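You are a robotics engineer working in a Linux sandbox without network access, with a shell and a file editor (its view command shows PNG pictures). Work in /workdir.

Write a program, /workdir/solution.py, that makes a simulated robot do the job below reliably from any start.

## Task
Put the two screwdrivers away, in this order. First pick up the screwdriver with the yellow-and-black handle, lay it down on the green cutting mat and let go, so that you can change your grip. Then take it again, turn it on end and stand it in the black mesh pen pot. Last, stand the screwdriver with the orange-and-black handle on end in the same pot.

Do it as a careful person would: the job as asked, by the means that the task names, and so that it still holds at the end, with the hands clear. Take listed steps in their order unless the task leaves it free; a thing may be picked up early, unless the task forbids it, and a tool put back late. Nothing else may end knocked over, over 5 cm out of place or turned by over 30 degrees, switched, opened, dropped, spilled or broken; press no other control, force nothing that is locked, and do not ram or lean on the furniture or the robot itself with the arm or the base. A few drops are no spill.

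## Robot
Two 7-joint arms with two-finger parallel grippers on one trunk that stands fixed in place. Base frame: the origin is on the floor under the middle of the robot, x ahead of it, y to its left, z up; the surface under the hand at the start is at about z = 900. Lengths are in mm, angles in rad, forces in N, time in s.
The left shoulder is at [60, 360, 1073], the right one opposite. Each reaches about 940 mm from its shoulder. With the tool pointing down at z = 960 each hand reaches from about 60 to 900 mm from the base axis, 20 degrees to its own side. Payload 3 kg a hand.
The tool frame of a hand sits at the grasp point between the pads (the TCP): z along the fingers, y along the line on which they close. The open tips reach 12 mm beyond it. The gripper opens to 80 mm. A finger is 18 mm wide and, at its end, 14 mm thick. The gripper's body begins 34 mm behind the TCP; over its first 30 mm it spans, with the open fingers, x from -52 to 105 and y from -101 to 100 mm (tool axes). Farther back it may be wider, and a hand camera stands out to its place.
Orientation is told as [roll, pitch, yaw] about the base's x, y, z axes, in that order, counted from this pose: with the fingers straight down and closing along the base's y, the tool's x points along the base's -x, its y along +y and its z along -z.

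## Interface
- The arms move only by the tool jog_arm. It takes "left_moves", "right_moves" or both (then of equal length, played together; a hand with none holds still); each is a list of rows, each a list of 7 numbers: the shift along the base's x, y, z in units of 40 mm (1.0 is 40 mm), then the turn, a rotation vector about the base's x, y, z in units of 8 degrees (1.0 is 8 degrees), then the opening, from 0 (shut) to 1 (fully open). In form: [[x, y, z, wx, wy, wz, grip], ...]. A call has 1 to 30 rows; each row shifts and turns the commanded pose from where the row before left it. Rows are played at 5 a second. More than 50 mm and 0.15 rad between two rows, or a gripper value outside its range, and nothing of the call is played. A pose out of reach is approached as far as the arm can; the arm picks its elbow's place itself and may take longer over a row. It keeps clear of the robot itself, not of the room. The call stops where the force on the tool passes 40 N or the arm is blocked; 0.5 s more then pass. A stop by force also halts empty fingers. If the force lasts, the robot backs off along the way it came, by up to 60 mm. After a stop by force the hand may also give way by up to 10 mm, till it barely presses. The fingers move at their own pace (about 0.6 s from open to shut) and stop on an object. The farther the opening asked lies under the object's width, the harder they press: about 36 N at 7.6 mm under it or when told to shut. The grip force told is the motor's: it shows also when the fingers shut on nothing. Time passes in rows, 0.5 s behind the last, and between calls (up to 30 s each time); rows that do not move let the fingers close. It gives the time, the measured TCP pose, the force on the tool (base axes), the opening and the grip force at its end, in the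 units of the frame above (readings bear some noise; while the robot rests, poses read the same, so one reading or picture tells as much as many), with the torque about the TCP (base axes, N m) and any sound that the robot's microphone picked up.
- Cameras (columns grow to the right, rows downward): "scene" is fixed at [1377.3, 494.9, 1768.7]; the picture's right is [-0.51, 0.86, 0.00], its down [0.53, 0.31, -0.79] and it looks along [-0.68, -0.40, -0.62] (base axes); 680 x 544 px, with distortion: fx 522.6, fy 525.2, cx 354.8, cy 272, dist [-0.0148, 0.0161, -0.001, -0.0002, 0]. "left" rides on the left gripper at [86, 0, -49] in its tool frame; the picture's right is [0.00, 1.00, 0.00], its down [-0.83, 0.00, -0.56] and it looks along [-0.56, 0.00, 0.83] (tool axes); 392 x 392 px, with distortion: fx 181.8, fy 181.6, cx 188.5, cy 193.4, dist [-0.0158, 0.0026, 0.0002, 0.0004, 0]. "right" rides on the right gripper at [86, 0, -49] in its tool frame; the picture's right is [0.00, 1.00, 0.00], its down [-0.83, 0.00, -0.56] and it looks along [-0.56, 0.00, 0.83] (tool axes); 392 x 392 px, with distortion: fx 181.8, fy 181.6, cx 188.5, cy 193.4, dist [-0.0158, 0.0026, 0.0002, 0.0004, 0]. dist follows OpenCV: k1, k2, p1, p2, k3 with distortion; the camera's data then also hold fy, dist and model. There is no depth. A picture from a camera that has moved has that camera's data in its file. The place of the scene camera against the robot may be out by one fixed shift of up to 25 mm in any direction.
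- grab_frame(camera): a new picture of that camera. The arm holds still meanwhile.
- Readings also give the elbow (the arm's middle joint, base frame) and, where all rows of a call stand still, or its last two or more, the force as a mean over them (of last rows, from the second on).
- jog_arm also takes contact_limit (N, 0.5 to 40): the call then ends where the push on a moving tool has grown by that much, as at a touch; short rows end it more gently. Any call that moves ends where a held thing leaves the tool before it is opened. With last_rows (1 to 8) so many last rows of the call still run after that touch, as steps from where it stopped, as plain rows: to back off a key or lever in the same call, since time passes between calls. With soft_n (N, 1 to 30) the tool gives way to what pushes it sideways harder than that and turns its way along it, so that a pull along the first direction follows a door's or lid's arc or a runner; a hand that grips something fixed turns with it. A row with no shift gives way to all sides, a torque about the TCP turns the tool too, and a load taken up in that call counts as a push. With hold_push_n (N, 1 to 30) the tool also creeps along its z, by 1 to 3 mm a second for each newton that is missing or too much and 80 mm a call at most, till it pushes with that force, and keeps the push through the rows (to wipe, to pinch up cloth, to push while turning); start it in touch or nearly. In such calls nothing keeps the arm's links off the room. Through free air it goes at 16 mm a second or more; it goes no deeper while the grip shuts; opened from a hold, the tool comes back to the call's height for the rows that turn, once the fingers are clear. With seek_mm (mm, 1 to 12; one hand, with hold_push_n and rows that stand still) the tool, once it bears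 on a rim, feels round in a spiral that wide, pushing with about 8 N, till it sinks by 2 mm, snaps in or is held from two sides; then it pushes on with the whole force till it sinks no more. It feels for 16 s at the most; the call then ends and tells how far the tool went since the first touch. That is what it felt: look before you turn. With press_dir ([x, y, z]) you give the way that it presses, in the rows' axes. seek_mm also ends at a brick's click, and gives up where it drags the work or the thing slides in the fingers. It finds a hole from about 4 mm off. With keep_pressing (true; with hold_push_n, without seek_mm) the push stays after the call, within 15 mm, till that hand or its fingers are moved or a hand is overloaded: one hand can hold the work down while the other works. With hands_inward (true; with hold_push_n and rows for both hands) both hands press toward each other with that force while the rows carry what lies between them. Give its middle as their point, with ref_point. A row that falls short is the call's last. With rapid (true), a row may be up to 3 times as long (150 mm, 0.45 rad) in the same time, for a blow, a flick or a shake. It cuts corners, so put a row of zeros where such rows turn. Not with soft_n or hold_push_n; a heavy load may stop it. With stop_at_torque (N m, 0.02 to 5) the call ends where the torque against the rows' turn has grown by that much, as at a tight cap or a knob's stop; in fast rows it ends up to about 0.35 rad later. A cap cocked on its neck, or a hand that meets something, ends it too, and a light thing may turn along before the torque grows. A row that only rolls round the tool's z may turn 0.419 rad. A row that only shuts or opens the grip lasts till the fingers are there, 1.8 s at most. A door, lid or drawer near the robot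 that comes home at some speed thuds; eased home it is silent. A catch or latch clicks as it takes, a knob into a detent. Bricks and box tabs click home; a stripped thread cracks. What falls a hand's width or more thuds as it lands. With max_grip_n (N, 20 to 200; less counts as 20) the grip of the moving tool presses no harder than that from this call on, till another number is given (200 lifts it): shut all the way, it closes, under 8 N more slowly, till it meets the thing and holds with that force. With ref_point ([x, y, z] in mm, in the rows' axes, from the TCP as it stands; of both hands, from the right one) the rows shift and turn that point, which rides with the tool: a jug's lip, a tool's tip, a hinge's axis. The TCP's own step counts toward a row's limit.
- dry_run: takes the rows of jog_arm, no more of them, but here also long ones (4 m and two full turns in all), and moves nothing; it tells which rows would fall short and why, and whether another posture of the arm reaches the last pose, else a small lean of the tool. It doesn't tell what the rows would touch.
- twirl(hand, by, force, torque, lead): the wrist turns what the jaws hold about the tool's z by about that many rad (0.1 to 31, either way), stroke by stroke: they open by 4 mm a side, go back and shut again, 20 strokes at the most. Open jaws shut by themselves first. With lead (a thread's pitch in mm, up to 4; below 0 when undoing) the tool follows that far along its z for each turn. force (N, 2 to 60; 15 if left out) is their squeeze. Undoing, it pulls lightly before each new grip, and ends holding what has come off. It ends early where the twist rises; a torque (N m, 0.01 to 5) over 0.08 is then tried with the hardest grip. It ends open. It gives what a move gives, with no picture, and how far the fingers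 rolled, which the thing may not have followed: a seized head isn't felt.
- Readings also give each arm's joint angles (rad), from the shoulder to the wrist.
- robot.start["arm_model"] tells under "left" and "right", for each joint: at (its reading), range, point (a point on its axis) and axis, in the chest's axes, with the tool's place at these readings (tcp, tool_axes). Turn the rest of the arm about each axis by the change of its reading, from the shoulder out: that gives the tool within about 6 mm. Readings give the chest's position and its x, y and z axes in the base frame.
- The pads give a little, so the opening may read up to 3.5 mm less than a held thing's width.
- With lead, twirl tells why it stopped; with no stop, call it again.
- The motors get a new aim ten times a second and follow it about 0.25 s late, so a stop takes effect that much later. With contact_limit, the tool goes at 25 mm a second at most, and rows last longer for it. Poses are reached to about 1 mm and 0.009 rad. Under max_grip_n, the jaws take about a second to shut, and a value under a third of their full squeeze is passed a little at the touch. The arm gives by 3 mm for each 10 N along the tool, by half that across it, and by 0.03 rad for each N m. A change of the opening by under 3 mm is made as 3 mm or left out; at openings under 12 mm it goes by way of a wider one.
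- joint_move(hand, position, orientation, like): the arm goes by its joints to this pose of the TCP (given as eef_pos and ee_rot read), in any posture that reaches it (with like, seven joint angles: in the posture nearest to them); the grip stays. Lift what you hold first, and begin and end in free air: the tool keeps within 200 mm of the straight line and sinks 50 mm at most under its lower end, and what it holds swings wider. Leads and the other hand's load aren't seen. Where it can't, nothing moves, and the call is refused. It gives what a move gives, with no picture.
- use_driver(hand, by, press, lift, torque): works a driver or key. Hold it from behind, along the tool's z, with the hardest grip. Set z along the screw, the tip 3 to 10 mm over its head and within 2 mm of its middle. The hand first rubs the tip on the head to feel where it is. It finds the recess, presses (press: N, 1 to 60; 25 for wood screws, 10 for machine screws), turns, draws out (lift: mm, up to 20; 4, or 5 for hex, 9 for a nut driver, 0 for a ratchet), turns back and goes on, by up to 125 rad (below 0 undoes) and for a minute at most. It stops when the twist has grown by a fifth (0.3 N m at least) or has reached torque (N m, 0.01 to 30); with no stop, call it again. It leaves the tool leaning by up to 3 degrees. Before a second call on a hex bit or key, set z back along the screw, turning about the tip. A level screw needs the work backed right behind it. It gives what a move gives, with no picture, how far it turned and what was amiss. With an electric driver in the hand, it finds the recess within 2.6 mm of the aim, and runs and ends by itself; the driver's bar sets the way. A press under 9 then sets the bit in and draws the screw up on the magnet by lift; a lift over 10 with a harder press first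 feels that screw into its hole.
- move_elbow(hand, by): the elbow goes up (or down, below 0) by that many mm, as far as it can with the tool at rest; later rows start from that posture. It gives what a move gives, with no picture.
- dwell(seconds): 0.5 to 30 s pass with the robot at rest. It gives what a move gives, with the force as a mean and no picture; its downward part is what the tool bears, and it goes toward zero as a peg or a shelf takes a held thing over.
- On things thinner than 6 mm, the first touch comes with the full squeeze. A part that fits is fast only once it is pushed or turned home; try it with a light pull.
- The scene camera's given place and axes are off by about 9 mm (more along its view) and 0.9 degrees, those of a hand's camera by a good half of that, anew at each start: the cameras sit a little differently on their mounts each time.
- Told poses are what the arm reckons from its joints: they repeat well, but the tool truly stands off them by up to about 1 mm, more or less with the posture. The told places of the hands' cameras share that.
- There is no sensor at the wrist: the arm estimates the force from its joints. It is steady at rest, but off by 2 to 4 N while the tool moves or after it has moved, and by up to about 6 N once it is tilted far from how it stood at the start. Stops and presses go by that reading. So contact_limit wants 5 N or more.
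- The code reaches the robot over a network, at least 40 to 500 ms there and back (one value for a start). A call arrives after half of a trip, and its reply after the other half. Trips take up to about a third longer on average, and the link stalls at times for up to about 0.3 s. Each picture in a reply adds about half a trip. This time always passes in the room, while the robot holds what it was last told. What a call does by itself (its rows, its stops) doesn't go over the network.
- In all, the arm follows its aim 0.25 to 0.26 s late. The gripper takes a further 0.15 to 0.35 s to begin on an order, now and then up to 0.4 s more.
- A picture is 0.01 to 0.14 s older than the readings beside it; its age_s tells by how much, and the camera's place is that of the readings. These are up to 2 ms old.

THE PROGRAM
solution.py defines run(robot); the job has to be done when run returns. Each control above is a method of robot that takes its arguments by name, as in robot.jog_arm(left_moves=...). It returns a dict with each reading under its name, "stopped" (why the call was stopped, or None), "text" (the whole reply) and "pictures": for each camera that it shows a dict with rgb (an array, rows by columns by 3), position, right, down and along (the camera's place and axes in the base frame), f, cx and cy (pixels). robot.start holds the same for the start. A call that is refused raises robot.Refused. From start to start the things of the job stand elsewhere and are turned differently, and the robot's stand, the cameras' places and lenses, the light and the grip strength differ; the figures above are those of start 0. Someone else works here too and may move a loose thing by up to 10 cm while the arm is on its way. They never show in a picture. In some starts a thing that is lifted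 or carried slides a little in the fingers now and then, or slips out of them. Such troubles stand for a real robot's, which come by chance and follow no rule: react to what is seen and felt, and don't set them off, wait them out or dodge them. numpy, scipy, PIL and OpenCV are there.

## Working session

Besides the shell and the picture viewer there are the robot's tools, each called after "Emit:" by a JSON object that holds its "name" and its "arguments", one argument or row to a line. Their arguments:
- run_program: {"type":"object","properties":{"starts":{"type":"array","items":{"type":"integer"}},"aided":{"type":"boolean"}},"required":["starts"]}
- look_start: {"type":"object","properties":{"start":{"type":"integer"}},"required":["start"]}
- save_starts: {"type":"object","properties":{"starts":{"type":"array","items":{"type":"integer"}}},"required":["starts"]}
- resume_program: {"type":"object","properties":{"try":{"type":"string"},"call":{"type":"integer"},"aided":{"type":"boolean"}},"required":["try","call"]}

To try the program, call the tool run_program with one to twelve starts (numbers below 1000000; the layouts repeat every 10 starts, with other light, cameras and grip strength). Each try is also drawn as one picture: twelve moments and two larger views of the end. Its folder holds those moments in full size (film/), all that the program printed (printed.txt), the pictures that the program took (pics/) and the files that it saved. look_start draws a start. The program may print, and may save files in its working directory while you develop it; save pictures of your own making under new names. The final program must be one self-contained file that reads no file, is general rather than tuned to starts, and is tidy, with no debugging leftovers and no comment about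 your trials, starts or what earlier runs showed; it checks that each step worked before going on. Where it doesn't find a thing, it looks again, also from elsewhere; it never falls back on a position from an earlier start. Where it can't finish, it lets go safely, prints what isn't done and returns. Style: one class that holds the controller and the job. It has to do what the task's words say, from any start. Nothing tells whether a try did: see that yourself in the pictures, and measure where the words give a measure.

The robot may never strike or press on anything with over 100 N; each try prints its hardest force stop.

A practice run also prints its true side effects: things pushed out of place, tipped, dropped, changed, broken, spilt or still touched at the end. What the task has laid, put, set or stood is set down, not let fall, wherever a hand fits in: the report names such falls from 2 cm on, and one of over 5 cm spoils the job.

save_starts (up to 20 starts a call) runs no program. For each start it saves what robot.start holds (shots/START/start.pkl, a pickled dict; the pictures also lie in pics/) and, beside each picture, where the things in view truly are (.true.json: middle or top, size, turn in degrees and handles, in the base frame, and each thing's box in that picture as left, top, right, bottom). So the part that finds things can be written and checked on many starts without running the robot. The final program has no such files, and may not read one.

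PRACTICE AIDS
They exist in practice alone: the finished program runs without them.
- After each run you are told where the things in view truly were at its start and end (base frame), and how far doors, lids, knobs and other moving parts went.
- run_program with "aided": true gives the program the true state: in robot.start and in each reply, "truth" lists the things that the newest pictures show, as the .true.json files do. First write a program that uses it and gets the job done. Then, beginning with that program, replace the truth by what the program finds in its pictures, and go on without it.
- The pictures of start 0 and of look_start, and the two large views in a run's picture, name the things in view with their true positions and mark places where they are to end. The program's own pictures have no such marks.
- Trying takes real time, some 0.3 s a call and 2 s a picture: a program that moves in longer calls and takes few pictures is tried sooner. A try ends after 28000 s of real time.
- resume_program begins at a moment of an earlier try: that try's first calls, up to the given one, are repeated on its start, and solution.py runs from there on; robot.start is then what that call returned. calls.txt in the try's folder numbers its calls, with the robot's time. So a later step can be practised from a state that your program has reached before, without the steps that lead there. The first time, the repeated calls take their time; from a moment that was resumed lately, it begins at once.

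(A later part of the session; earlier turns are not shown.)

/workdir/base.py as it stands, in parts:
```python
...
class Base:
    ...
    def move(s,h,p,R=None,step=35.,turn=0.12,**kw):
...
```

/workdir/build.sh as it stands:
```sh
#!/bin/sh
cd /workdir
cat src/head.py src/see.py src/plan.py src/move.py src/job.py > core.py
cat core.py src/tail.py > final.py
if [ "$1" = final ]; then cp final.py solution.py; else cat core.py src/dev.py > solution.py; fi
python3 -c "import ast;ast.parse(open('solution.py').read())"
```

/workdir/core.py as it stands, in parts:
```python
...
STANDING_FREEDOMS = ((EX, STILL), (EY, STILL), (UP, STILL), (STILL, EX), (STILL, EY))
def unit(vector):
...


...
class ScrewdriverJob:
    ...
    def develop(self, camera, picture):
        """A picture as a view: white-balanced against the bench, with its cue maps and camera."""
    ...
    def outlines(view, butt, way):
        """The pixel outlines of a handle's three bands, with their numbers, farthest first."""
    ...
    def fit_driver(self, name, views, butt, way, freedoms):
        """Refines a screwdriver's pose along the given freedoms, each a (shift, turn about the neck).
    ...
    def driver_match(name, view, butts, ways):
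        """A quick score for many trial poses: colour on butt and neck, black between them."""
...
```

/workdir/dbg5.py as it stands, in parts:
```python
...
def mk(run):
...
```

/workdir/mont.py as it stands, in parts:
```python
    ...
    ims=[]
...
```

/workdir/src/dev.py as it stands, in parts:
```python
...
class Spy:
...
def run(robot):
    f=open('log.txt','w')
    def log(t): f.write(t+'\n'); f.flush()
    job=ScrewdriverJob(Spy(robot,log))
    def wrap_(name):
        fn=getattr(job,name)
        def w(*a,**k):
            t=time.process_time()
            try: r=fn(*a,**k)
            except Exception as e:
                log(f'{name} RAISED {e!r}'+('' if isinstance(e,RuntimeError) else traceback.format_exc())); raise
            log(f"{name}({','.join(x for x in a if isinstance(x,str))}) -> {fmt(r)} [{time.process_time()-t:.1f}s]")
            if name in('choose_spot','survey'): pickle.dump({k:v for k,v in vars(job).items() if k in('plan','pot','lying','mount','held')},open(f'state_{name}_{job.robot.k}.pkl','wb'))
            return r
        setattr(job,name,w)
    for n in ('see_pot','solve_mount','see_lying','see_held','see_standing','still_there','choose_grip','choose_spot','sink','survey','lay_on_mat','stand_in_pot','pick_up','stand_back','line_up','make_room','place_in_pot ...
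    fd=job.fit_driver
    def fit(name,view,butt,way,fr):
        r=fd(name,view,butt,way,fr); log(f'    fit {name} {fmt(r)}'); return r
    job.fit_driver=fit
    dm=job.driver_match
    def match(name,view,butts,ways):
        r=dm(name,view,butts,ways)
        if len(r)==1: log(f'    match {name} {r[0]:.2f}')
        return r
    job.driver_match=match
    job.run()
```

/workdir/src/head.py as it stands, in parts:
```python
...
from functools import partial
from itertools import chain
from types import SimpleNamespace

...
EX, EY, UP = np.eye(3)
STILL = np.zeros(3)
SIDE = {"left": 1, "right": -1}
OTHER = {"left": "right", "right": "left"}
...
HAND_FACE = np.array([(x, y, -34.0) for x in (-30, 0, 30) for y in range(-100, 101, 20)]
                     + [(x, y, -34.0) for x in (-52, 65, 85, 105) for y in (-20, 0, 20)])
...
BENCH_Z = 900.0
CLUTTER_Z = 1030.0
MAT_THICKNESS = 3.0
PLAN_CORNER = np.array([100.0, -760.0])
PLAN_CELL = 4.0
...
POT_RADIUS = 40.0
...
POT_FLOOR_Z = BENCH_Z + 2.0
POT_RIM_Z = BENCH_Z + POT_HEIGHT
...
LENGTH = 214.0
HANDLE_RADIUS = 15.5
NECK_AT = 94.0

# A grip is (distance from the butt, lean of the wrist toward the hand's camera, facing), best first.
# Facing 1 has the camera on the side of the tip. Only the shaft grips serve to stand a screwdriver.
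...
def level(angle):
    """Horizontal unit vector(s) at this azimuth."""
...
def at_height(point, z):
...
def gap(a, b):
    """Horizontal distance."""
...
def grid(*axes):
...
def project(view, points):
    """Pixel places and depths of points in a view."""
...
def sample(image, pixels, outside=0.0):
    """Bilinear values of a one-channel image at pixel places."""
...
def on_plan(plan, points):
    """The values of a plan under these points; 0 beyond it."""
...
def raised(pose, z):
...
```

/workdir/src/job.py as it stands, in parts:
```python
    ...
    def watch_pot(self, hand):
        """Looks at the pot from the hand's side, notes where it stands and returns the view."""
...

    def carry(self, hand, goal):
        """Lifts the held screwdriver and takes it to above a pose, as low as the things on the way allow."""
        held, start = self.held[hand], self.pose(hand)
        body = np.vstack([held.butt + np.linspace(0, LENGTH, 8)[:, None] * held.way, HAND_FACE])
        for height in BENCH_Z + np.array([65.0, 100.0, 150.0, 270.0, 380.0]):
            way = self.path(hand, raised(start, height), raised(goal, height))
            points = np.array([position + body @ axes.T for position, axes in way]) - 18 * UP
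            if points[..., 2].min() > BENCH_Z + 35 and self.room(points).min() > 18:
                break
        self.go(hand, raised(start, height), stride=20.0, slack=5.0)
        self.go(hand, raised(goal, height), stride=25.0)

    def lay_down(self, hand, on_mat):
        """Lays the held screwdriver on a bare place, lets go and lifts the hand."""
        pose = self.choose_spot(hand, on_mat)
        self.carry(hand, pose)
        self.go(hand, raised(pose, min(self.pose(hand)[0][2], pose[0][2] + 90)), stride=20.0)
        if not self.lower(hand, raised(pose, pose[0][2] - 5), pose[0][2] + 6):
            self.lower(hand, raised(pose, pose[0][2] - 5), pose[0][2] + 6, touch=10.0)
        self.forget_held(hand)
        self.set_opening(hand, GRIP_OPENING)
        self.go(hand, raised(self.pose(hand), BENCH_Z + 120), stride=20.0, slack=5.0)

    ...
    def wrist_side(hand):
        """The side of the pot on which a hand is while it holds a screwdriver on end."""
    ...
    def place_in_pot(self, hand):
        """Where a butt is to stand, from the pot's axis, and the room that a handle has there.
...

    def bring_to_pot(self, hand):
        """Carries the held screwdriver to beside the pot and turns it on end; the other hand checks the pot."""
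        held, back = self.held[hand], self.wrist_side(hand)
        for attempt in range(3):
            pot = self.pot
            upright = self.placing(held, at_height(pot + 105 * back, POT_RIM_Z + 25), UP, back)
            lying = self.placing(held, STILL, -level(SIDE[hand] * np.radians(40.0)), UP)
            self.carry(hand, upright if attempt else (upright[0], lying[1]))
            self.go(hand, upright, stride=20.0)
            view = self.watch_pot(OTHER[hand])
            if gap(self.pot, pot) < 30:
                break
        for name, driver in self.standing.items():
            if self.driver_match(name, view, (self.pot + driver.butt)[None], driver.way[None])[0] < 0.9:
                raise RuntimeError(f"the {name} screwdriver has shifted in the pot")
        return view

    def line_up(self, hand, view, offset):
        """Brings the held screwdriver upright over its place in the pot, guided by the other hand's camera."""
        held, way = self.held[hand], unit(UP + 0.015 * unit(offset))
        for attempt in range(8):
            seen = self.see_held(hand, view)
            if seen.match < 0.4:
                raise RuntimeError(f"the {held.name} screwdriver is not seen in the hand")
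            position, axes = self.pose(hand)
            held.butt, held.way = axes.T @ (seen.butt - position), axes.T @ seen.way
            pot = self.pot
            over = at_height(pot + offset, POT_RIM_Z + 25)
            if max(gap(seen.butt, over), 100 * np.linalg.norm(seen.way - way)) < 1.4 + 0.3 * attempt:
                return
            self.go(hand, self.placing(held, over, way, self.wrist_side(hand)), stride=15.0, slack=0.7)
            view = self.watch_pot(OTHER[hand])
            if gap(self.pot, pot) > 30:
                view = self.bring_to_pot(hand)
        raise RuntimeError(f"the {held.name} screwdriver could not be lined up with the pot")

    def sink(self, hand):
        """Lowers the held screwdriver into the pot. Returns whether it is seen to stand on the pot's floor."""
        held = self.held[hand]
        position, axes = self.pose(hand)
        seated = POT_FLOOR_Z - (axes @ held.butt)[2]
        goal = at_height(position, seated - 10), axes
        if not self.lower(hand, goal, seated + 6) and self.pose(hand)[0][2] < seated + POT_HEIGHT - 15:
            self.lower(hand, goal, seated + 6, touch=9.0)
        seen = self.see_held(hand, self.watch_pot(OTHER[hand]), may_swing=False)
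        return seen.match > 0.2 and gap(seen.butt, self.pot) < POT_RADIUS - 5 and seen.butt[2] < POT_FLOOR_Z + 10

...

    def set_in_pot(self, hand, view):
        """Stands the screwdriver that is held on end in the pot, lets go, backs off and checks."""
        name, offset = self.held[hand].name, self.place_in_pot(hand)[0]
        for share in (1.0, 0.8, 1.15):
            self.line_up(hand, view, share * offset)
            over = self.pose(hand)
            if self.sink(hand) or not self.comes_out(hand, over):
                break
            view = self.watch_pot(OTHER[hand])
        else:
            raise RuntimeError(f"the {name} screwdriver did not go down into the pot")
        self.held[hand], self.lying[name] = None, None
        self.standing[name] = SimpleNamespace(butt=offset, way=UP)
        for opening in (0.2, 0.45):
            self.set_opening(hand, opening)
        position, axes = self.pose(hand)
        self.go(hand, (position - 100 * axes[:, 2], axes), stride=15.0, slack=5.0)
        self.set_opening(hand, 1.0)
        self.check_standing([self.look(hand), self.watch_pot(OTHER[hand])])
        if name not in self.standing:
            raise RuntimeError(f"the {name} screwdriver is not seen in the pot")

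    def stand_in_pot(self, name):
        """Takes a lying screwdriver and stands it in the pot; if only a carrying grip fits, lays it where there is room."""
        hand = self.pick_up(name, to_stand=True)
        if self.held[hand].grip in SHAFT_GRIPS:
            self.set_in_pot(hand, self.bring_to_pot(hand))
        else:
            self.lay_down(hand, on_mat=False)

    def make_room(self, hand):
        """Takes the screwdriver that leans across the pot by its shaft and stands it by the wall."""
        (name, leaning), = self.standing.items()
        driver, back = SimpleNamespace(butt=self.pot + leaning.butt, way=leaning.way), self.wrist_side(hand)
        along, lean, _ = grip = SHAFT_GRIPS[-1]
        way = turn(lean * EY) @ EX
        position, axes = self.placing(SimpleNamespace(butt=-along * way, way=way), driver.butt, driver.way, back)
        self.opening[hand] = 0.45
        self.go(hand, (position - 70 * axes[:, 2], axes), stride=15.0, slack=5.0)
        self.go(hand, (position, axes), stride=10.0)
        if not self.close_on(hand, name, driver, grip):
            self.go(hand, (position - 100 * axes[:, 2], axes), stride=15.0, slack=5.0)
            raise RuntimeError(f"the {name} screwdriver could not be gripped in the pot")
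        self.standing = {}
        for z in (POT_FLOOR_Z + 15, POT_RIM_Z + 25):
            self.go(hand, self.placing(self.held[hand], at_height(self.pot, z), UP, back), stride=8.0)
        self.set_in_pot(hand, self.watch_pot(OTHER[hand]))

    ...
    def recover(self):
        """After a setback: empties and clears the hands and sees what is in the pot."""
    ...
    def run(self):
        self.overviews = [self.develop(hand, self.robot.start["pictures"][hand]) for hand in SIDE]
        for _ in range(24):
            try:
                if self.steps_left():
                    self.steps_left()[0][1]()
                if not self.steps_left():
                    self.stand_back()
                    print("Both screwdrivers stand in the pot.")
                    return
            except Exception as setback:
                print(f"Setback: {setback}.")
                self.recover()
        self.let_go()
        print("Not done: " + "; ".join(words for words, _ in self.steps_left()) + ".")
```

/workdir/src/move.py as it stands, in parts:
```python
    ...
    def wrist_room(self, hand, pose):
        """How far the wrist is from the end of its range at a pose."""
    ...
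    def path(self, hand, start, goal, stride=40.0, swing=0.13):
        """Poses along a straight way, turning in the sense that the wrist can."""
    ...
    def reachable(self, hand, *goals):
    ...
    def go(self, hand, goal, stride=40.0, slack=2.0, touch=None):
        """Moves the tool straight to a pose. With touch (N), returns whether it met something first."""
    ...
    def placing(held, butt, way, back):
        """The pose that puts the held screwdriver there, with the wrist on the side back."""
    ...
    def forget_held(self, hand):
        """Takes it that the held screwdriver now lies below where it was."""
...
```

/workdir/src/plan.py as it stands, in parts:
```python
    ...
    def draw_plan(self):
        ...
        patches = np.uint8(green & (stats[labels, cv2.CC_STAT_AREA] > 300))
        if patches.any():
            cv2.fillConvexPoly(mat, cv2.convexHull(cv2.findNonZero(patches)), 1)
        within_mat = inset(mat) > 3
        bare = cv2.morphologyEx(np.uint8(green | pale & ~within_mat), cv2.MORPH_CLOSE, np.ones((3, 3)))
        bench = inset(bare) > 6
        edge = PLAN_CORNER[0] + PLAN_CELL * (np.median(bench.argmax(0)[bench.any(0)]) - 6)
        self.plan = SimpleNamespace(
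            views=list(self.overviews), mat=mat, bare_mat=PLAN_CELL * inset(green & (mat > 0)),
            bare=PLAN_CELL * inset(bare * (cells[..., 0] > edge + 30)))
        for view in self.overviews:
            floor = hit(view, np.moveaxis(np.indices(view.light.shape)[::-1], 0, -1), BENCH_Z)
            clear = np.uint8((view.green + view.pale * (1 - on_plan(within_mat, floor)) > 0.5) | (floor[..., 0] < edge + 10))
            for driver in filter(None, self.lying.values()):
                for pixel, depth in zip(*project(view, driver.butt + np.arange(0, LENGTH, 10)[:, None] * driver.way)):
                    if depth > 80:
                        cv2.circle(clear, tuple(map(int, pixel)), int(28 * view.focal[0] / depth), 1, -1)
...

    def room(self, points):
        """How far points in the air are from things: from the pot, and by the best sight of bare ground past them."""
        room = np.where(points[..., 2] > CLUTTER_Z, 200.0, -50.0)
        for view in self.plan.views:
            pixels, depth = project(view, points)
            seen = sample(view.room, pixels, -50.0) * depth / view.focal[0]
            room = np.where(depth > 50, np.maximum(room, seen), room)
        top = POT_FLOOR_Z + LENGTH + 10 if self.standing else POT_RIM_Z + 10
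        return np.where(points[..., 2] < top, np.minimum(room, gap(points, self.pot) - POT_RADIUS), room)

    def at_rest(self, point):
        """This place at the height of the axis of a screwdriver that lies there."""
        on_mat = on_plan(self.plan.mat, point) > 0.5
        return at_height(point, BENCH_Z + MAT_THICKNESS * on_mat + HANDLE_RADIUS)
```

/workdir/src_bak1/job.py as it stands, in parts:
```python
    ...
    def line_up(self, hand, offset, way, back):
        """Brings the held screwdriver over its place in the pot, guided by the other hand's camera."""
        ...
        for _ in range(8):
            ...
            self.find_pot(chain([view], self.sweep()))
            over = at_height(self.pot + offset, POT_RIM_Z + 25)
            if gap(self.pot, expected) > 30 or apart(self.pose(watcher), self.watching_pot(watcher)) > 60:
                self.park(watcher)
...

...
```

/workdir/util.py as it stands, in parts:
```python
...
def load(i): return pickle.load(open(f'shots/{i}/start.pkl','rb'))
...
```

```bash
cd /workdir && python3 - <<'EOF'
s=open('src/head.py').read()
s=s.replace("CLUTTER_Z = 1030.0\n","CLUTTER_Z = 1030.0\nCARRYING_HEIGHTS = (965.0, 1055.0, 1175.0, 1280.0)\n")
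s=s.replace("from itertools import chain\n","from itertools import chain, product\n")
s=s.replace("NECK_AT = 94.0\n","NECK_AT = 94.0\nBALANCE_AT = 75.0\n")
open('src/head.py','w').write(s)

s=open('src/plan.py').read()
s=s.replace("views=list(self.overviews), mat=mat,","views=list(self.overviews), edge=edge, mat=mat,")
a=s.index('    def room('); b=s.index('    def at_rest(')
s=s[:a]+'''    def room(self, points):
        """How far points in the air are from things, by the best sight of bare ground under or past them.

        Near the pot the room falls off steeply.
        """
        room = np.where(points[..., 2] > CLUTTER_Z, 200.0, np.maximum(on_plan(self.plan.bare, points), -50.0))
        for view in self.plan.views:
            pixels, depth = project(view, points)
            seen = sample(view.room, pixels, -50.0) * depth / view.focal[0]
            room = np.where(depth > 50, np.maximum(room, seen), room)
        top = POT_FLOOR_Z + LENGTH + 10 if self.standing else POT_RIM_Z + 10
        return np.where(points[..., 2] < top, np.minimum(room, 4 * (gap(points, self.pot) - POT_RADIUS - 18)), room)

'''+s[b:]
s=s.replace("on_plan(self.plan.bare, points), -50.0))","on_plan(self.plan.bare + 50, points) - 50, -50.0))")
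open('src/plan.py','w').write(s)

s=open('src/move.py').read()
s=s.replace('''        held = self.held[hand]
        if held and self.readings[f"{hand}_width"] < 2.5:
            self.forget_held(hand)
            raise RuntimeError(f"the {held.name} screwdriver slipped out of the fingers")
        return self.readings["stopped"]
''','''        held, stopped = self.held[hand], self.readings["stopped"]
        if held and self.readings[f"{hand}_grasp_force"] < 8:
            self.readings.update(self.robot.dwell(seconds=1.0))
        if held and self.readings[f"{hand}_width"] < 2.5:
            self.forget_held(hand)
            raise RuntimeError(f"the {held.name} screwdriver slipped out of the fingers")
        return stopped
''')
open('src/move.py','w').write(s)

s=open('src/job.py').read()
a=s.index('    def carry('); b=s.index('    def lay_down(')
s=s[:a]+'''    def is_clear(self, hand, route):
        """Whether, along these poses, hand and screwdriver have room and the screwdriver keeps off the bench's edge."""
        held = self.held[hand]
        along = np.r_[BALANCE_AT, np.linspace(0, LENGTH, 9)]
        body = np.vstack([held.butt + along[:, None] * held.way, HAND_FACE])
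        needed = np.r_[np.where(along < LENGTH / 2, 20.0, 6.0), np.full(len(HAND_FACE), -20.0)]
        poses = chain(route[:1], *(self.path(hand, *leg, stride=30.0, swing=0.2) for leg in zip(route, route[1:])))
        points = np.array([position + body @ axes.T for position, axes in poses]) - 18 * UP
        balance = points[:, 0, 0]
        return (points[..., 2].min() > BENCH_Z + 25 and balance.min() > min(balance[0] - 5, self.plan.edge + 100)
                and (self.room(points) > needed).all() and self.reachable(hand, *route))

    def routes(self, hand, start, goal):
        """Yields level routes between two poses: the straight one, then ever longer ones round a corner."""
        yield [start, goal]
        corners = grid(self.plan.edge + np.arange(120, 400, 50), SIDE[hand] * np.arange(-40, 600, 60), [goal[0][2]])
        detours = gap(corners, start[0]) + gap(corners, goal[0])
        for corner, (before, after) in product(corners[np.argsort(detours)][:30], ((goal, goal), (start, start), (start, goal))):
            yield [start, (corner, before[1]), (corner, after[1]), goal]

    def carry(self, hand, goal):
        """Lifts the held screwdriver and takes it to above a pose, as low as the things on the way allow."""
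        start = self.pose(hand)
        routes = (route for height in CARRYING_HEIGHTS if height >= goal[0][2]
                  for route in self.routes(hand, raised(start, height), raised(goal, height)))
        highest = [raised(pose, CARRYING_HEIGHTS[-1]) for pose in (start, goal)]
        for pose in next((route for route in routes if self.is_clear(hand, route)), highest):
            self.go(hand, pose, stride=22.0)

'''+s[b:]
a=s.index('    def bring_to_pot('); b=s.index('    def line_up(')
s=s[:a]+'''    def beside_pot(self, hand):
        """The pose in which the held screwdriver is on end beside the pot, its butt higher than the rim."""
        back = self.wrist_side(hand)
        return self.placing(self.held[hand], at_height(self.pot + 105 * back, POT_RIM_Z + 25), UP, back)

    def turn_on_end(self, hand):
        """Carries the held screwdriver to a free place near the pot and, rising from there, turns it on end."""
        upright = self.beside_pot(hand)
        for height, distance, bearing, heading in product(
                CARRYING_HEIGHTS, (175, 215), (60, 75, 90, 105), (40, 55, 20)):
            pose = (at_height(self.pot + distance * level(SIDE[hand] * np.radians(bearing)), height),
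                    self.placing(self.held[hand], STILL, -level(SIDE[hand] * np.radians(heading)), UP)[1])
            if self.wrist_room(hand, pose) > 0.1 and self.is_clear(hand, [pose, upright]):
                self.carry(hand, pose)
                self.go(hand, upright, stride=20.0)
                return
        raise RuntimeError("there is no room by the pot to turn the screwdriver on end")

    def follow_pot(self, hand):
        """The other hand's view of the pot. If the pot has been moved, the held screwdriver is first taken beside it."""
        for _ in range(3):
            last, view = self.pot, self.watch_pot(OTHER[hand])
            if gap(self.pot, last) < 30:
                return view
            self.carry(hand, self.beside_pot(hand))
            self.go(hand, self.beside_pot(hand), stride=20.0)
        raise RuntimeError("the pot does not stay in its place")

'''+s[b:]
s=s.replace('''            pot = self.pot
            over = at_height(pot + offset, POT_RIM_Z + 25)
''','''            over = at_height(self.pot + offset, POT_RIM_Z + 25)
''')
s=s.replace('''            view = self.watch_pot(OTHER[hand])
            if gap(self.pot, pot) > 30:
                view = self.bring_to_pot(hand)
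''','''            view = self.follow_pot(hand)
''')
s=s.replace('''    def set_in_pot(self, hand, view):
        """Stands the screwdriver that is held on end in the pot, lets go, backs off and checks."""
        name, offset = self.held[hand].name, self.place_in_pot(hand)[0]
''','''    def set_in_pot(self, hand):
        """Stands the screwdriver that is held on end in the pot, lets go, backs off and checks."""
        view = self.follow_pot(hand)
        for name, driver in self.standing.items():
            if self.driver_match(name, view, (self.pot + driver.butt)[None], driver.way[None])[0] < 0.9:
                raise RuntimeError(f"the {name} screwdriver has shifted in the pot")
        name, offset = self.held[hand].name, self.place_in_pot(hand)[0]
''')
s=s.replace('''                break
            view = self.watch_pot(OTHER[hand])
''','''                break
            view = self.follow_pot(hand)
''')
s=s.replace("            self.set_in_pot(hand, self.bring_to_pot(hand))\n","            self.turn_on_end(hand)\n            self.set_in_pot(hand)\n")
s=s.replace("self.set_in_pot(hand, self.watch_pot(OTHER[hand]))","self.set_in_pot(hand)")
s=s.replace('''        for _ in range(24):
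            try:''','''        faults = 0
        for _ in range(24):
            try:''')
s=s.replace('''                self.recover()
''','''                self.recover()
                faults += "slipped" not in str(setback)
                if faults == 6:
                    break
''')
open('src/job.py','w').write(s)
s=open('src/dev.py').read()
s=s.replace("'bring_to_pot',","'turn_on_end','carry',")
s=s.replace("""            try: r=fn(*a,**k)""","""            if name in('turn_on_end',): pickle.dump({k:v for k,v in vars(job).items() if k in('plan','pot','lying','mount','held','standing')},open(f'state_{name}_{job.robot.k}.pkl','wb'))
            try: r=fn(*a,**k)""")
open('src/dev.py','w').write(s)
EOF
./build.sh; grep -h "    match" runs/009_*/log.txt | tr '\n' ' '; for s in 2 5 6 7 8 9; do echo; echo == $s; grep "^see_held\|^see_standing.*{\|^place_in_pot\|make_room" runs/009_start$s/log.txt | uniq | cut -c1-130; done
```

```text
    match yellow 2.18     match yellow 2.22     match yellow 2.41     match yellow 2.29     match yellow 2.35 
== 2
place_in_pot(left) -> ([-8.5, 14.7, -0.0],inf) [0.0s]
see_held(left) -> {butt=[502.5, 174.6, 1020.6] way=[-0.04, -0.08, 1.0] match=0.49 black=0.76} [0.0s]
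see_held(left) -> {butt=[438.3, 93.8, 1020.4] way=[-0.01, 0.01, 1.0] match=0.72 black=0.91} [0.0s]
see_held(left) -> {butt=[439.1, 94.2, 901.6] way=[-0.01, 0.01, 1.0] match=0.76 black=0.93} [0.0s]
see_standing(yellow) -> {butt=[-9.0, 12.6, 1.2] way=[0.0, -0.01, 1.0] match=0.80 black=0.95} [0.0s]
place_in_pot(left) -> ([10.0, -14.3, 0.0],1.14) [0.0s]
place_in_pot(right) -> ([10.0, -14.3, 0.0],1.14) [0.0s]
see_held(right) -> {butt=[500.5, -11.0, 1016.1] way=[-0.01, 0.02, 1.0] match=0.68 black=0.90} [0.0s]
see_held(right) -> {butt=[456.6, 70.3, 1024.2] way=[0.02, -0.03, 1.0] match=0.68 black=0.91} [0.0s]
see_held(right) -> {butt=[460.0, 64.7, 1022.1] way=[0.01, -0.01, 1.0] match=0.69 black=0.90} [0.0s]
see_held(right) -> {butt=[459.4, 64.9, 895.7] way=[0.01, -0.01, 1.0] match=0.83 black=0.93} [0.0s]
see_standing(yellow) -> {butt=[-11.1, 11.1, 1.3] way=[-0.07, 0.03, 1.0] match=0.60 black=0.63} [0.1s]
see_standing(orange) -> {butt=[8.4, -9.0, 0.3] way=[0.01, -0.02, 1.0] match=0.75 black=0.94} [0.0s]

== 5
place_in_pot(left) -> ([-8.5, 14.7, -0.0],inf) [0.0s]
see_held(left) -> {butt=[527.2, -7.6, 1020.5] way=[-0.03, -0.05, 1.0] match=0.57 black=0.81} [0.0s]
see_held(left) -> {butt=[466.1, -88.8, 1023.7] way=[-0.01, 0.02, 1.0] match=0.74 black=0.90} [0.0s]
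see_held(left) -> {butt=[465.6, -87.0, 1022.9] way=[-0.01, 0.01, 1.0] match=0.73 black=0.89} [0.0s]
see_held(left) -> {butt=[465.6, -87.4, 900.8] way=[-0.0, 0.01, 1.0] match=0.82 black=0.92} [0.0s]
see_standing(yellow) -> {butt=[-8.9, 12.7, 1.9] way=[-0.01, 0.01, 1.0] match=0.79 black=0.92} [0.0s]
place_in_pot(left) -> ([10.0, -14.3, 0.0],1.57) [0.0s]
see_standing(yellow) -> {butt=[-8.2, 13.8, 1.0] way=[-0.02, 0.0, 1.0] match=0.79 black=0.93} [0.0s]
place_in_pot(left) -> ([8.8, -15.2, 0.0],2.14) [0.0s]
place_in_pot(right) -> ([8.8, -15.2, 0.0],2.14) [0.0s]
see_held(right) -> {butt=[522.3, -185.7, 1024.5] way=[-0.02, 0.03, 1.0] match=0.52 black=0.88} [0.0s]
see_held(right) -> {butt=[481.5, -115.0, 1022.9] way=[0.02, -0.04, 1.0] match=0.54 black=0.82} [0.0s]
see_held(right) -> {butt=[482.5, -115.9, 1022.7] way=[0.01, -0.02, 1.0] match=0.70 black=0.87} [0.0s]
see_held(right) -> {butt=[483.4, -115.9, 901.4] way=[0.01, -0.02, 1.0] match=0.80 black=0.88} [0.0s]
see_standing(yellow) -> {butt=[-10.5, 12.3, 1.4] way=[0.02, 0.0, 1.0] match=0.62 black=0.58} [0.1s]
see_standing(orange) -> {butt=[9.4, -15.2, 0.9] way=[0.04, -0.01, 1.0] match=0.73 black=0.94} [0.0s]

== 6
place_in_pot(left) -> ([-8.5, 14.7, -0.0],inf) [0.0s]
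see_held(left) -> {butt=[493.5, 8.9, 1018.1] way=[-0.04, -0.08, 1.0] match=0.56 black=0.88} [0.0s]
see_held(left) -> {butt=[428.3, -71.7, 1022.7] way=[0.0, 0.04, 1.0] match=0.73 black=0.91} [0.0s]
see_held(left) -> {butt=[428.5, -69.6, 1022.7] way=[-0.0, 0.01, 1.0] match=0.73 black=0.92} [0.0s]
see_held(left) -> {butt=[428.4, -70.5, 901.8] way=[-0.0, 0.01, 1.0] match=0.73 black=0.94} [0.0s]
see_standing(yellow) -> {butt=[-7.5, 15.9, 0.9] way=[-0.02, -0.0, 1.0] match=0.80 black=0.93} [0.0s]
place_in_pot(left) -> ([7.4, -15.9, 0.0],3.63) [0.0s]
place_in_pot(right) -> ([7.4, -15.9, 0.0],3.63) [0.0s]
see_held(right) -> {butt=[492.1, -180.6, 1021.4] way=[-0.05, 0.1, 0.99] match=0.48 black=0.78} [0.0s]
see_held(right) -> {butt=[445.2, -100.3, 1022.2] way=[0.01, -0.02, 1.0] match=0.67 black=0.90} [0.0s]
see_held(right) -> {butt=[446.9, -102.2, 897.8] way=[0.01, -0.02, 1.0] match=0.70 black=0.90} [0.0s]
see_standing(yellow) -> {butt=[-8.7, 17.4, 2.7] way=[-0.01, -0.03, 1.0] match=0.57 black=0.60} [0.0s]
see_standing(orange) -> {butt=[7.6, -12.5, 0.6] way=[-0.01, -0.01, 1.0] match=0.74 black=0.92} [0.0s]

== 7
place_in_pot(left) -> ([-8.5, 14.7, -0.0],inf) [0.0s]
see_held(left) -> {butt=[480.0, 58.9, 1024.7] way=[-0.05, -0.09, 0.99] match=0.51 black=0.87} [0.0s]
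see_held(left) -> {butt=[415.5, -19.5, 1020.9] way=[0.0, 0.02, 1.0] match=0.71 black=0.90} [0.0s]
see_held(left) -> {butt=[416.0, -19.6, 903.0] way=[0.0, 0.02, 1.0] match=0.77 black=0.93} [0.0s]
see_standing(yellow) -> {butt=[-8.6, 15.0, 1.2] way=[-0.01, -0.01, 1.0] match=0.81 black=0.94} [0.0s]
place_in_pot(left) -> ([8.8, -15.2, 0.0],3.18) [0.0s]
place_in_pot(right) -> ([8.8, -15.2, 0.0],3.18) [0.0s]
see_held(right) -> {butt=[481.1, -135.7, 1023.9] way=[-0.05, 0.1, 0.99] match=0.64 black=0.89} [0.0s]
see_held(right) -> {butt=[433.7, -50.3, 1023.0] way=[0.01, -0.01, 1.0] match=0.64 black=0.90} [0.0s]
see_held(right) -> {butt=[435.1, -52.6, 896.4] way=[0.01, -0.02, 1.0] match=0.77 black=0.93} [0.0s]
see_standing(yellow) -> {butt=[-10.6, 16.3, 2.0] way=[0.0, -0.02, 1.0] match=0.54 black=0.66} [0.1s]
see_standing(orange) -> {butt=[8.6, -7.8, 1.6] way=[-0.0, -0.06, 1.0] match=0.72 black=0.94} [0.1s]

== 8
place_in_pot(left) -> ([-8.5, 14.7, -0.0],inf) [0.0s]
see_held(left) -> {butt=[426.3, 20.8, 1022.1] way=[-0.05, -0.08, 1.0] match=0.55 black=0.86} [0.0s]
see_held(left) -> {butt=[361.8, -58.8, 1022.6] way=[0.0, 0.03, 1.0] match=0.70 black=0.89} [0.0s]
see_held(left) -> {butt=[362.0, -58.9, 901.8] way=[0.0, 0.03, 1.0] match=0.82 black=0.93} [0.0s]
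see_standing(yellow) -> {butt=[-7.9, 14.5, 1.1] way=[-0.01, -0.01, 1.0] match=0.79 black=0.94} [0.1s]
place_in_pot(left) -> ([8.8, -15.2, 0.0],2.27) [0.0s]
see_standing(yellow) -> {butt=[-7.3, 13.9, 1.3] way=[-0.01, -0.01, 1.0] match=0.79 black=0.91} [0.0s]
place_in_pot(left) -> ([8.8, -15.2, 0.0],1.69) [0.0s]
see_standing(yellow) -> {butt=[-7.9, 14.7, 1.2] way=[-0.01, -0.02, 1.0] match=0.79 black=0.93} [0.0s]
place_in_pot(left) -> ([8.8, -15.2, 0.0],2.28) [0.0s]
see_standing(yellow) -> {butt=[-7.7, 14.2, 1.7] way=[-0.01, -0.01, 1.0] match=0.79 black=0.92} [0.0s]
place_in_pot(left) -> ([8.8, -15.2, 0.0],1.90) [0.0s]
see_standing(yellow) -> {butt=[-7.6, 14.7, 1.2] way=[-0.01, -0.01, 1.0] match=0.79 black=0.92} [0.0s]
place_in_pot(left) -> ([8.8, -15.2, 0.0],2.40) [0.0s]
see_standing(yellow) -> {butt=[-7.6, 13.8, 1.6] way=[-0.0, -0.01, 1.0] match=0.78 black=0.92} [0.0s]
place_in_pot(left) -> ([8.8, -15.2, 0.0],1.40) [0.0s]
see_standing(yellow) -> {butt=[-7.8, 14.0, 1.7] way=[-0.01, -0.01, 1.0] match=0.79 black=0.92} [0.0s]
place_in_pot(left) -> ([8.8, -15.2, 0.0],1.77) [0.0s]
see_standing(yellow) -> {butt=[-7.3, 13.8, 1.5] way=[-0.01, -0.01, 1.0] match=0.79 black=0.92} [0.0s]
place_in_pot(left) -> ([8.8, -15.2, 0.0],1.51) [0.0s]
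see_standing(yellow) -> {butt=[-7.5, 13.5, 2.2] way=[-0.01, -0.01, 1.0] match=0.79 black=0.91} [0.0s]
place_in_pot(left) -> ([8.8, -15.2, 0.0],1.48) [0.0s]
see_standing(yellow) -> {butt=[-7.6, 14.4, 1.5] way=[-0.01, -0.01, 1.0] match=0.79 black=0.92} [0.0s]
place_in_pot(left) -> ([8.8, -15.2, 0.0],2.09) [0.0s]
see_standing(yellow) -> {butt=[-7.3, 14.2, 1.7] way=[-0.01, -0.01, 1.0] match=0.79 black=0.92} [0.0s]
place_in_pot(left) -> ([8.8, -15.2, 0.0],1.75) [0.0s]
see_standing(yellow) -> {butt=[-7.9, 14.8, 1.5] way=[-0.01, -0.02, 1.0] match=0.78 black=0.93} [0.0s]
place_in_pot(left) -> ([8.8, -15.2, 0.0],2.25) [0.0s]
see_standing(yellow) -> {butt=[-7.8, 14.1, 1.4] way=[-0.01, -0.01, 1.0] match=0.79 black=0.92} [0.0s]
place_in_pot(left) -> ([8.8, -15.2, 0.0],2.08) [0.0s]
see_standing(yellow) -> {butt=[-7.5, 14.2, 1.7] way=[-0.01, -0.01, 1.0] match=0.79 black=0.92} [0.0s]
place_in_pot(left) -> ([8.8, -15.2, 0.0],1.80) [0.0s]
see_standing(yellow) -> {butt=[-8.2, 14.2, 1.5] way=[-0.0, -0.01, 1.0] match=0.79 black=0.93} [0.0s]
place_in_pot(left) -> ([8.8, -15.2, 0.0],2.23) [0.0s]
see_standing(yellow) -> {butt=[-7.9, 14.0, 1.2] way=[-0.0, -0.01, 1.0] match=0.80 black=0.93} [0.0s]
place_in_pot(left) -> ([8.8, -15.2, 0.0],1.90) [0.0s]
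see_standing(yellow) -> {butt=[-7.7, 14.4, 1.7] way=[-0.01, -0.01, 1.0] match=0.79 black=0.92} [0.0s]
place_in_pot(left) -> ([8.8, -15.2, 0.0],2.05) [0.0s]
see_standing(yellow) -> {butt=[-7.6, 14.0, 1.8] way=[-0.0, -0.01, 1.0] match=0.79 black=0.92} [0.0s]
place_in_pot(left) -> ([8.8, -15.2, 0.0],1.56) [0.0s]
see_standing(yellow) -> {butt=[-7.4, 14.7, 1.6] way=[-0.01, -0.02, 1.0] match=0.80 black=0.92} [0.0s]
place_in_pot(left) -> ([8.8, -15.2, 0.0],2.07) [0.0s]
see_standing(yellow) -> {butt=[-7.9, 13.9, 1.5] way=[-0.01, -0.01, 1.0] match=0.79 black=0.93} [0.0s]
place_in_pot(left) -> ([8.8, -15.2, 0.0],1.79) [0.0s]
see_standing(yellow) -> {butt=[-7.2, 14.0, 1.8] way=[-0.01, -0.01, 1.0] match=0.79 black=0.92} [0.0s]
place_in_pot(left) -> ([8.8, -15.2, 0.0],1.59) [0.0s]
see_standing(yellow) -> {butt=[-7.2, 14.0, 2.0] way=[-0.01, -0.01, 1.0] match=0.79 black=0.91} [0.0s]
place_in_pot(left) -> ([8.8, -15.2, 0.0],1.49) [0.0s]

== 9
place_in_pot(left) -> ([-8.5, 14.7, -0.0],inf) [0.0s]
see_held(left) -> {butt=[522.8, 3.3, 1022.7] way=[-0.06, -0.09, 0.99] match=0.44 black=0.71} [0.0s]
see_held(left) -> {butt=[457.8, -79.3, 1023.8] way=[-0.0, 0.03, 1.0] match=0.64 black=0.85} [0.0s]
see_held(left) -> {butt=[458.4, -78.6, 901.6] way=[-0.0, 0.03, 1.0] match=0.75 black=0.92} [0.0s]
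see_standing(yellow) -> {butt=[-9.0, 13.1, 1.3] way=[-0.01, -0.0, 1.0] match=0.78 black=0.94} [0.0s]
place_in_pot(left) -> ([10.0, -14.3, 0.0],1.93) [0.0s]
place_in_pot(right) -> ([10.0, -14.3, 0.0],1.93) [0.0s]
see_held(right) -> {butt=[521.9, -188.9, 1018.8] way=[-0.06, 0.09, 0.99] match=0.53 black=0.80} [0.0s]
see_held(right) -> {butt=[477.6, -106.3, 1024.1] way=[0.01, -0.01, 1.0] match=0.60 black=0.85} [0.0s]
see_held(right) -> {butt=[478.2, -106.7, 900.1] way=[0.01, -0.01, 1.0] match=0.79 black=0.91} [0.0s]
see_standing(yellow) -> {butt=[-11.5, 13.6, 2.3] way=[0.02, -0.01, 1.0] match=0.60 black=0.68} [0.0s]
see_standing(orange) -> {butt=[10.4, -11.8, 1.4] way=[0.0, -0.02, 1.0] match=0.73 black=0.94} [0.0s]
```

```bash
cd /workdir && cat > dbg10.py <<'EOF'
from dbg5 import *
import re,ast
ims=[]
for run in ('runs/009_start9','runs/009_start7'):
    j=mk(run); L=open(run+'/log.txt').read().split('\n'); n=0
    for i,l in enumerate(L):
        if l.startswith('see_held') and n<4 and '90' not in l.split(']')[0][-6:]:
            n+=1
            f=[x for x in L[:i] if x.startswith('PIC')][-1].split(); name=L[i-1].split()[1]
            b=np.array(ast.literal_eval(re.search(r'butt=(\[.*?\])',l).group(1))); w=unit(ast.literal_eval(re.search(r'way=(\[.*?\])',l).group(1)))
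            r=pickle.load(open(f'{run}/{f[1]}_{f[2]}.pkl','rb')); v=j.develop(f[2],r['pictures'][f[2]])
            S=4; im=cv2.resize(r['pictures'][f[2]]['rgb'][...,::-1],None,fx=S,fy=S,interpolation=cv2.INTER_CUBIC)
            f2=j.fit_driver(name,[v],b,w,STANDING_FREEDOMS); print(l[:110],'->',f2.butt.round(1),f2.way.round(2),round(f2.match,2))
            for bb,ww,col in((b,w,(255,0,255)),):
                for _,o in j.outlines(v,bb,ww): cv2.polylines(im,[np.int32((o+.5)*S)],True,col,1)
                p=project(v,bb+np.array([[106],[214]])*ww)[0]; cv2.line(im,tuple(np.int32((p[0]+.5)*S)),tuple(np.int32((p[1]+.5)*S)),col,1)
            c=np.int32(project(v,b+100*w)[0]*S); x0=max(c[0]-110,0); y0=max(c[1]-400,0)
            crop=np.zeros((760,220,3),np.uint8); q=im[y0:y0+760,x0:x0+220]; crop[:q.shape[0],:q.shape[1]]=q; ims.append(crop)
cv2.imwrite('view/m.png',np.hstack(ims))
EOF
python3 dbg10.py
```

```text
see_held(left) -> {butt=[522.8, 3.3, 1022.7] way=[-0.06, -0.09, 0.99] match=0.44 black=0.71} [0.0s] -> [ 522.     4.7 1022.6] [-0.05 -0.1   0.99] 0.84
see_held(left) -> {butt=[457.8, -79.3, 1023.8] way=[-0.0, 0.03, 1.0] match=0.64 black=0.85} [0.0s] -> [ 455.9  -76.6 1022.5] [0.01 0.02 1.  ] 0.85
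see_held(right) -> {butt=[521.9, -188.9, 1018.8] way=[-0.06, 0.09, 0.99] match=0.53 black=0.80} [0.0s] -> [ 520.6 -189.6 1019.9] [-0.04  0.13  0.99] 0.82
see_held(right) -> {butt=[477.6, -106.3, 1024.1] way=[0.01, -0.01, 1.0] match=0.60 black=0.85} [0.0s] -> [ 474.2 -111.4 1022.4] [0.04 0.01 1.  ] 0.82
see_held(left) -> {butt=[480.0, 58.9, 1024.7] way=[-0.05, -0.09, 0.99] match=0.51 black=0.87} [0.0s] -> [ 479.    66.4 1021. ] [-0.04 -0.06  1.  ] 0.82
see_held(left) -> {butt=[415.5, -19.5, 1020.9] way=[0.0, 0.02, 1.0] match=0.71 black=0.90} [0.0s] -> [ 414.2  -16.2 1018.2] [-0.01  0.05  1.  ] 0.85
see_held(right) -> {butt=[481.1, -135.7, 1023.9] way=[-0.05, 0.1, 0.99] match=0.64 black=0.89} [0.0s] -> [ 479.4 -139.  1023.2] [-0.03  0.12  0.99] 0.84
see_held(right) -> {butt=[433.7, -50.3, 1023.0] way=[0.01, -0.01, 1.0] match=0.64 black=0.90} [0.0s] -> [ 432.   -52.6 1022.1] [ 0.03 -0.01  1.  ] 0.84
```

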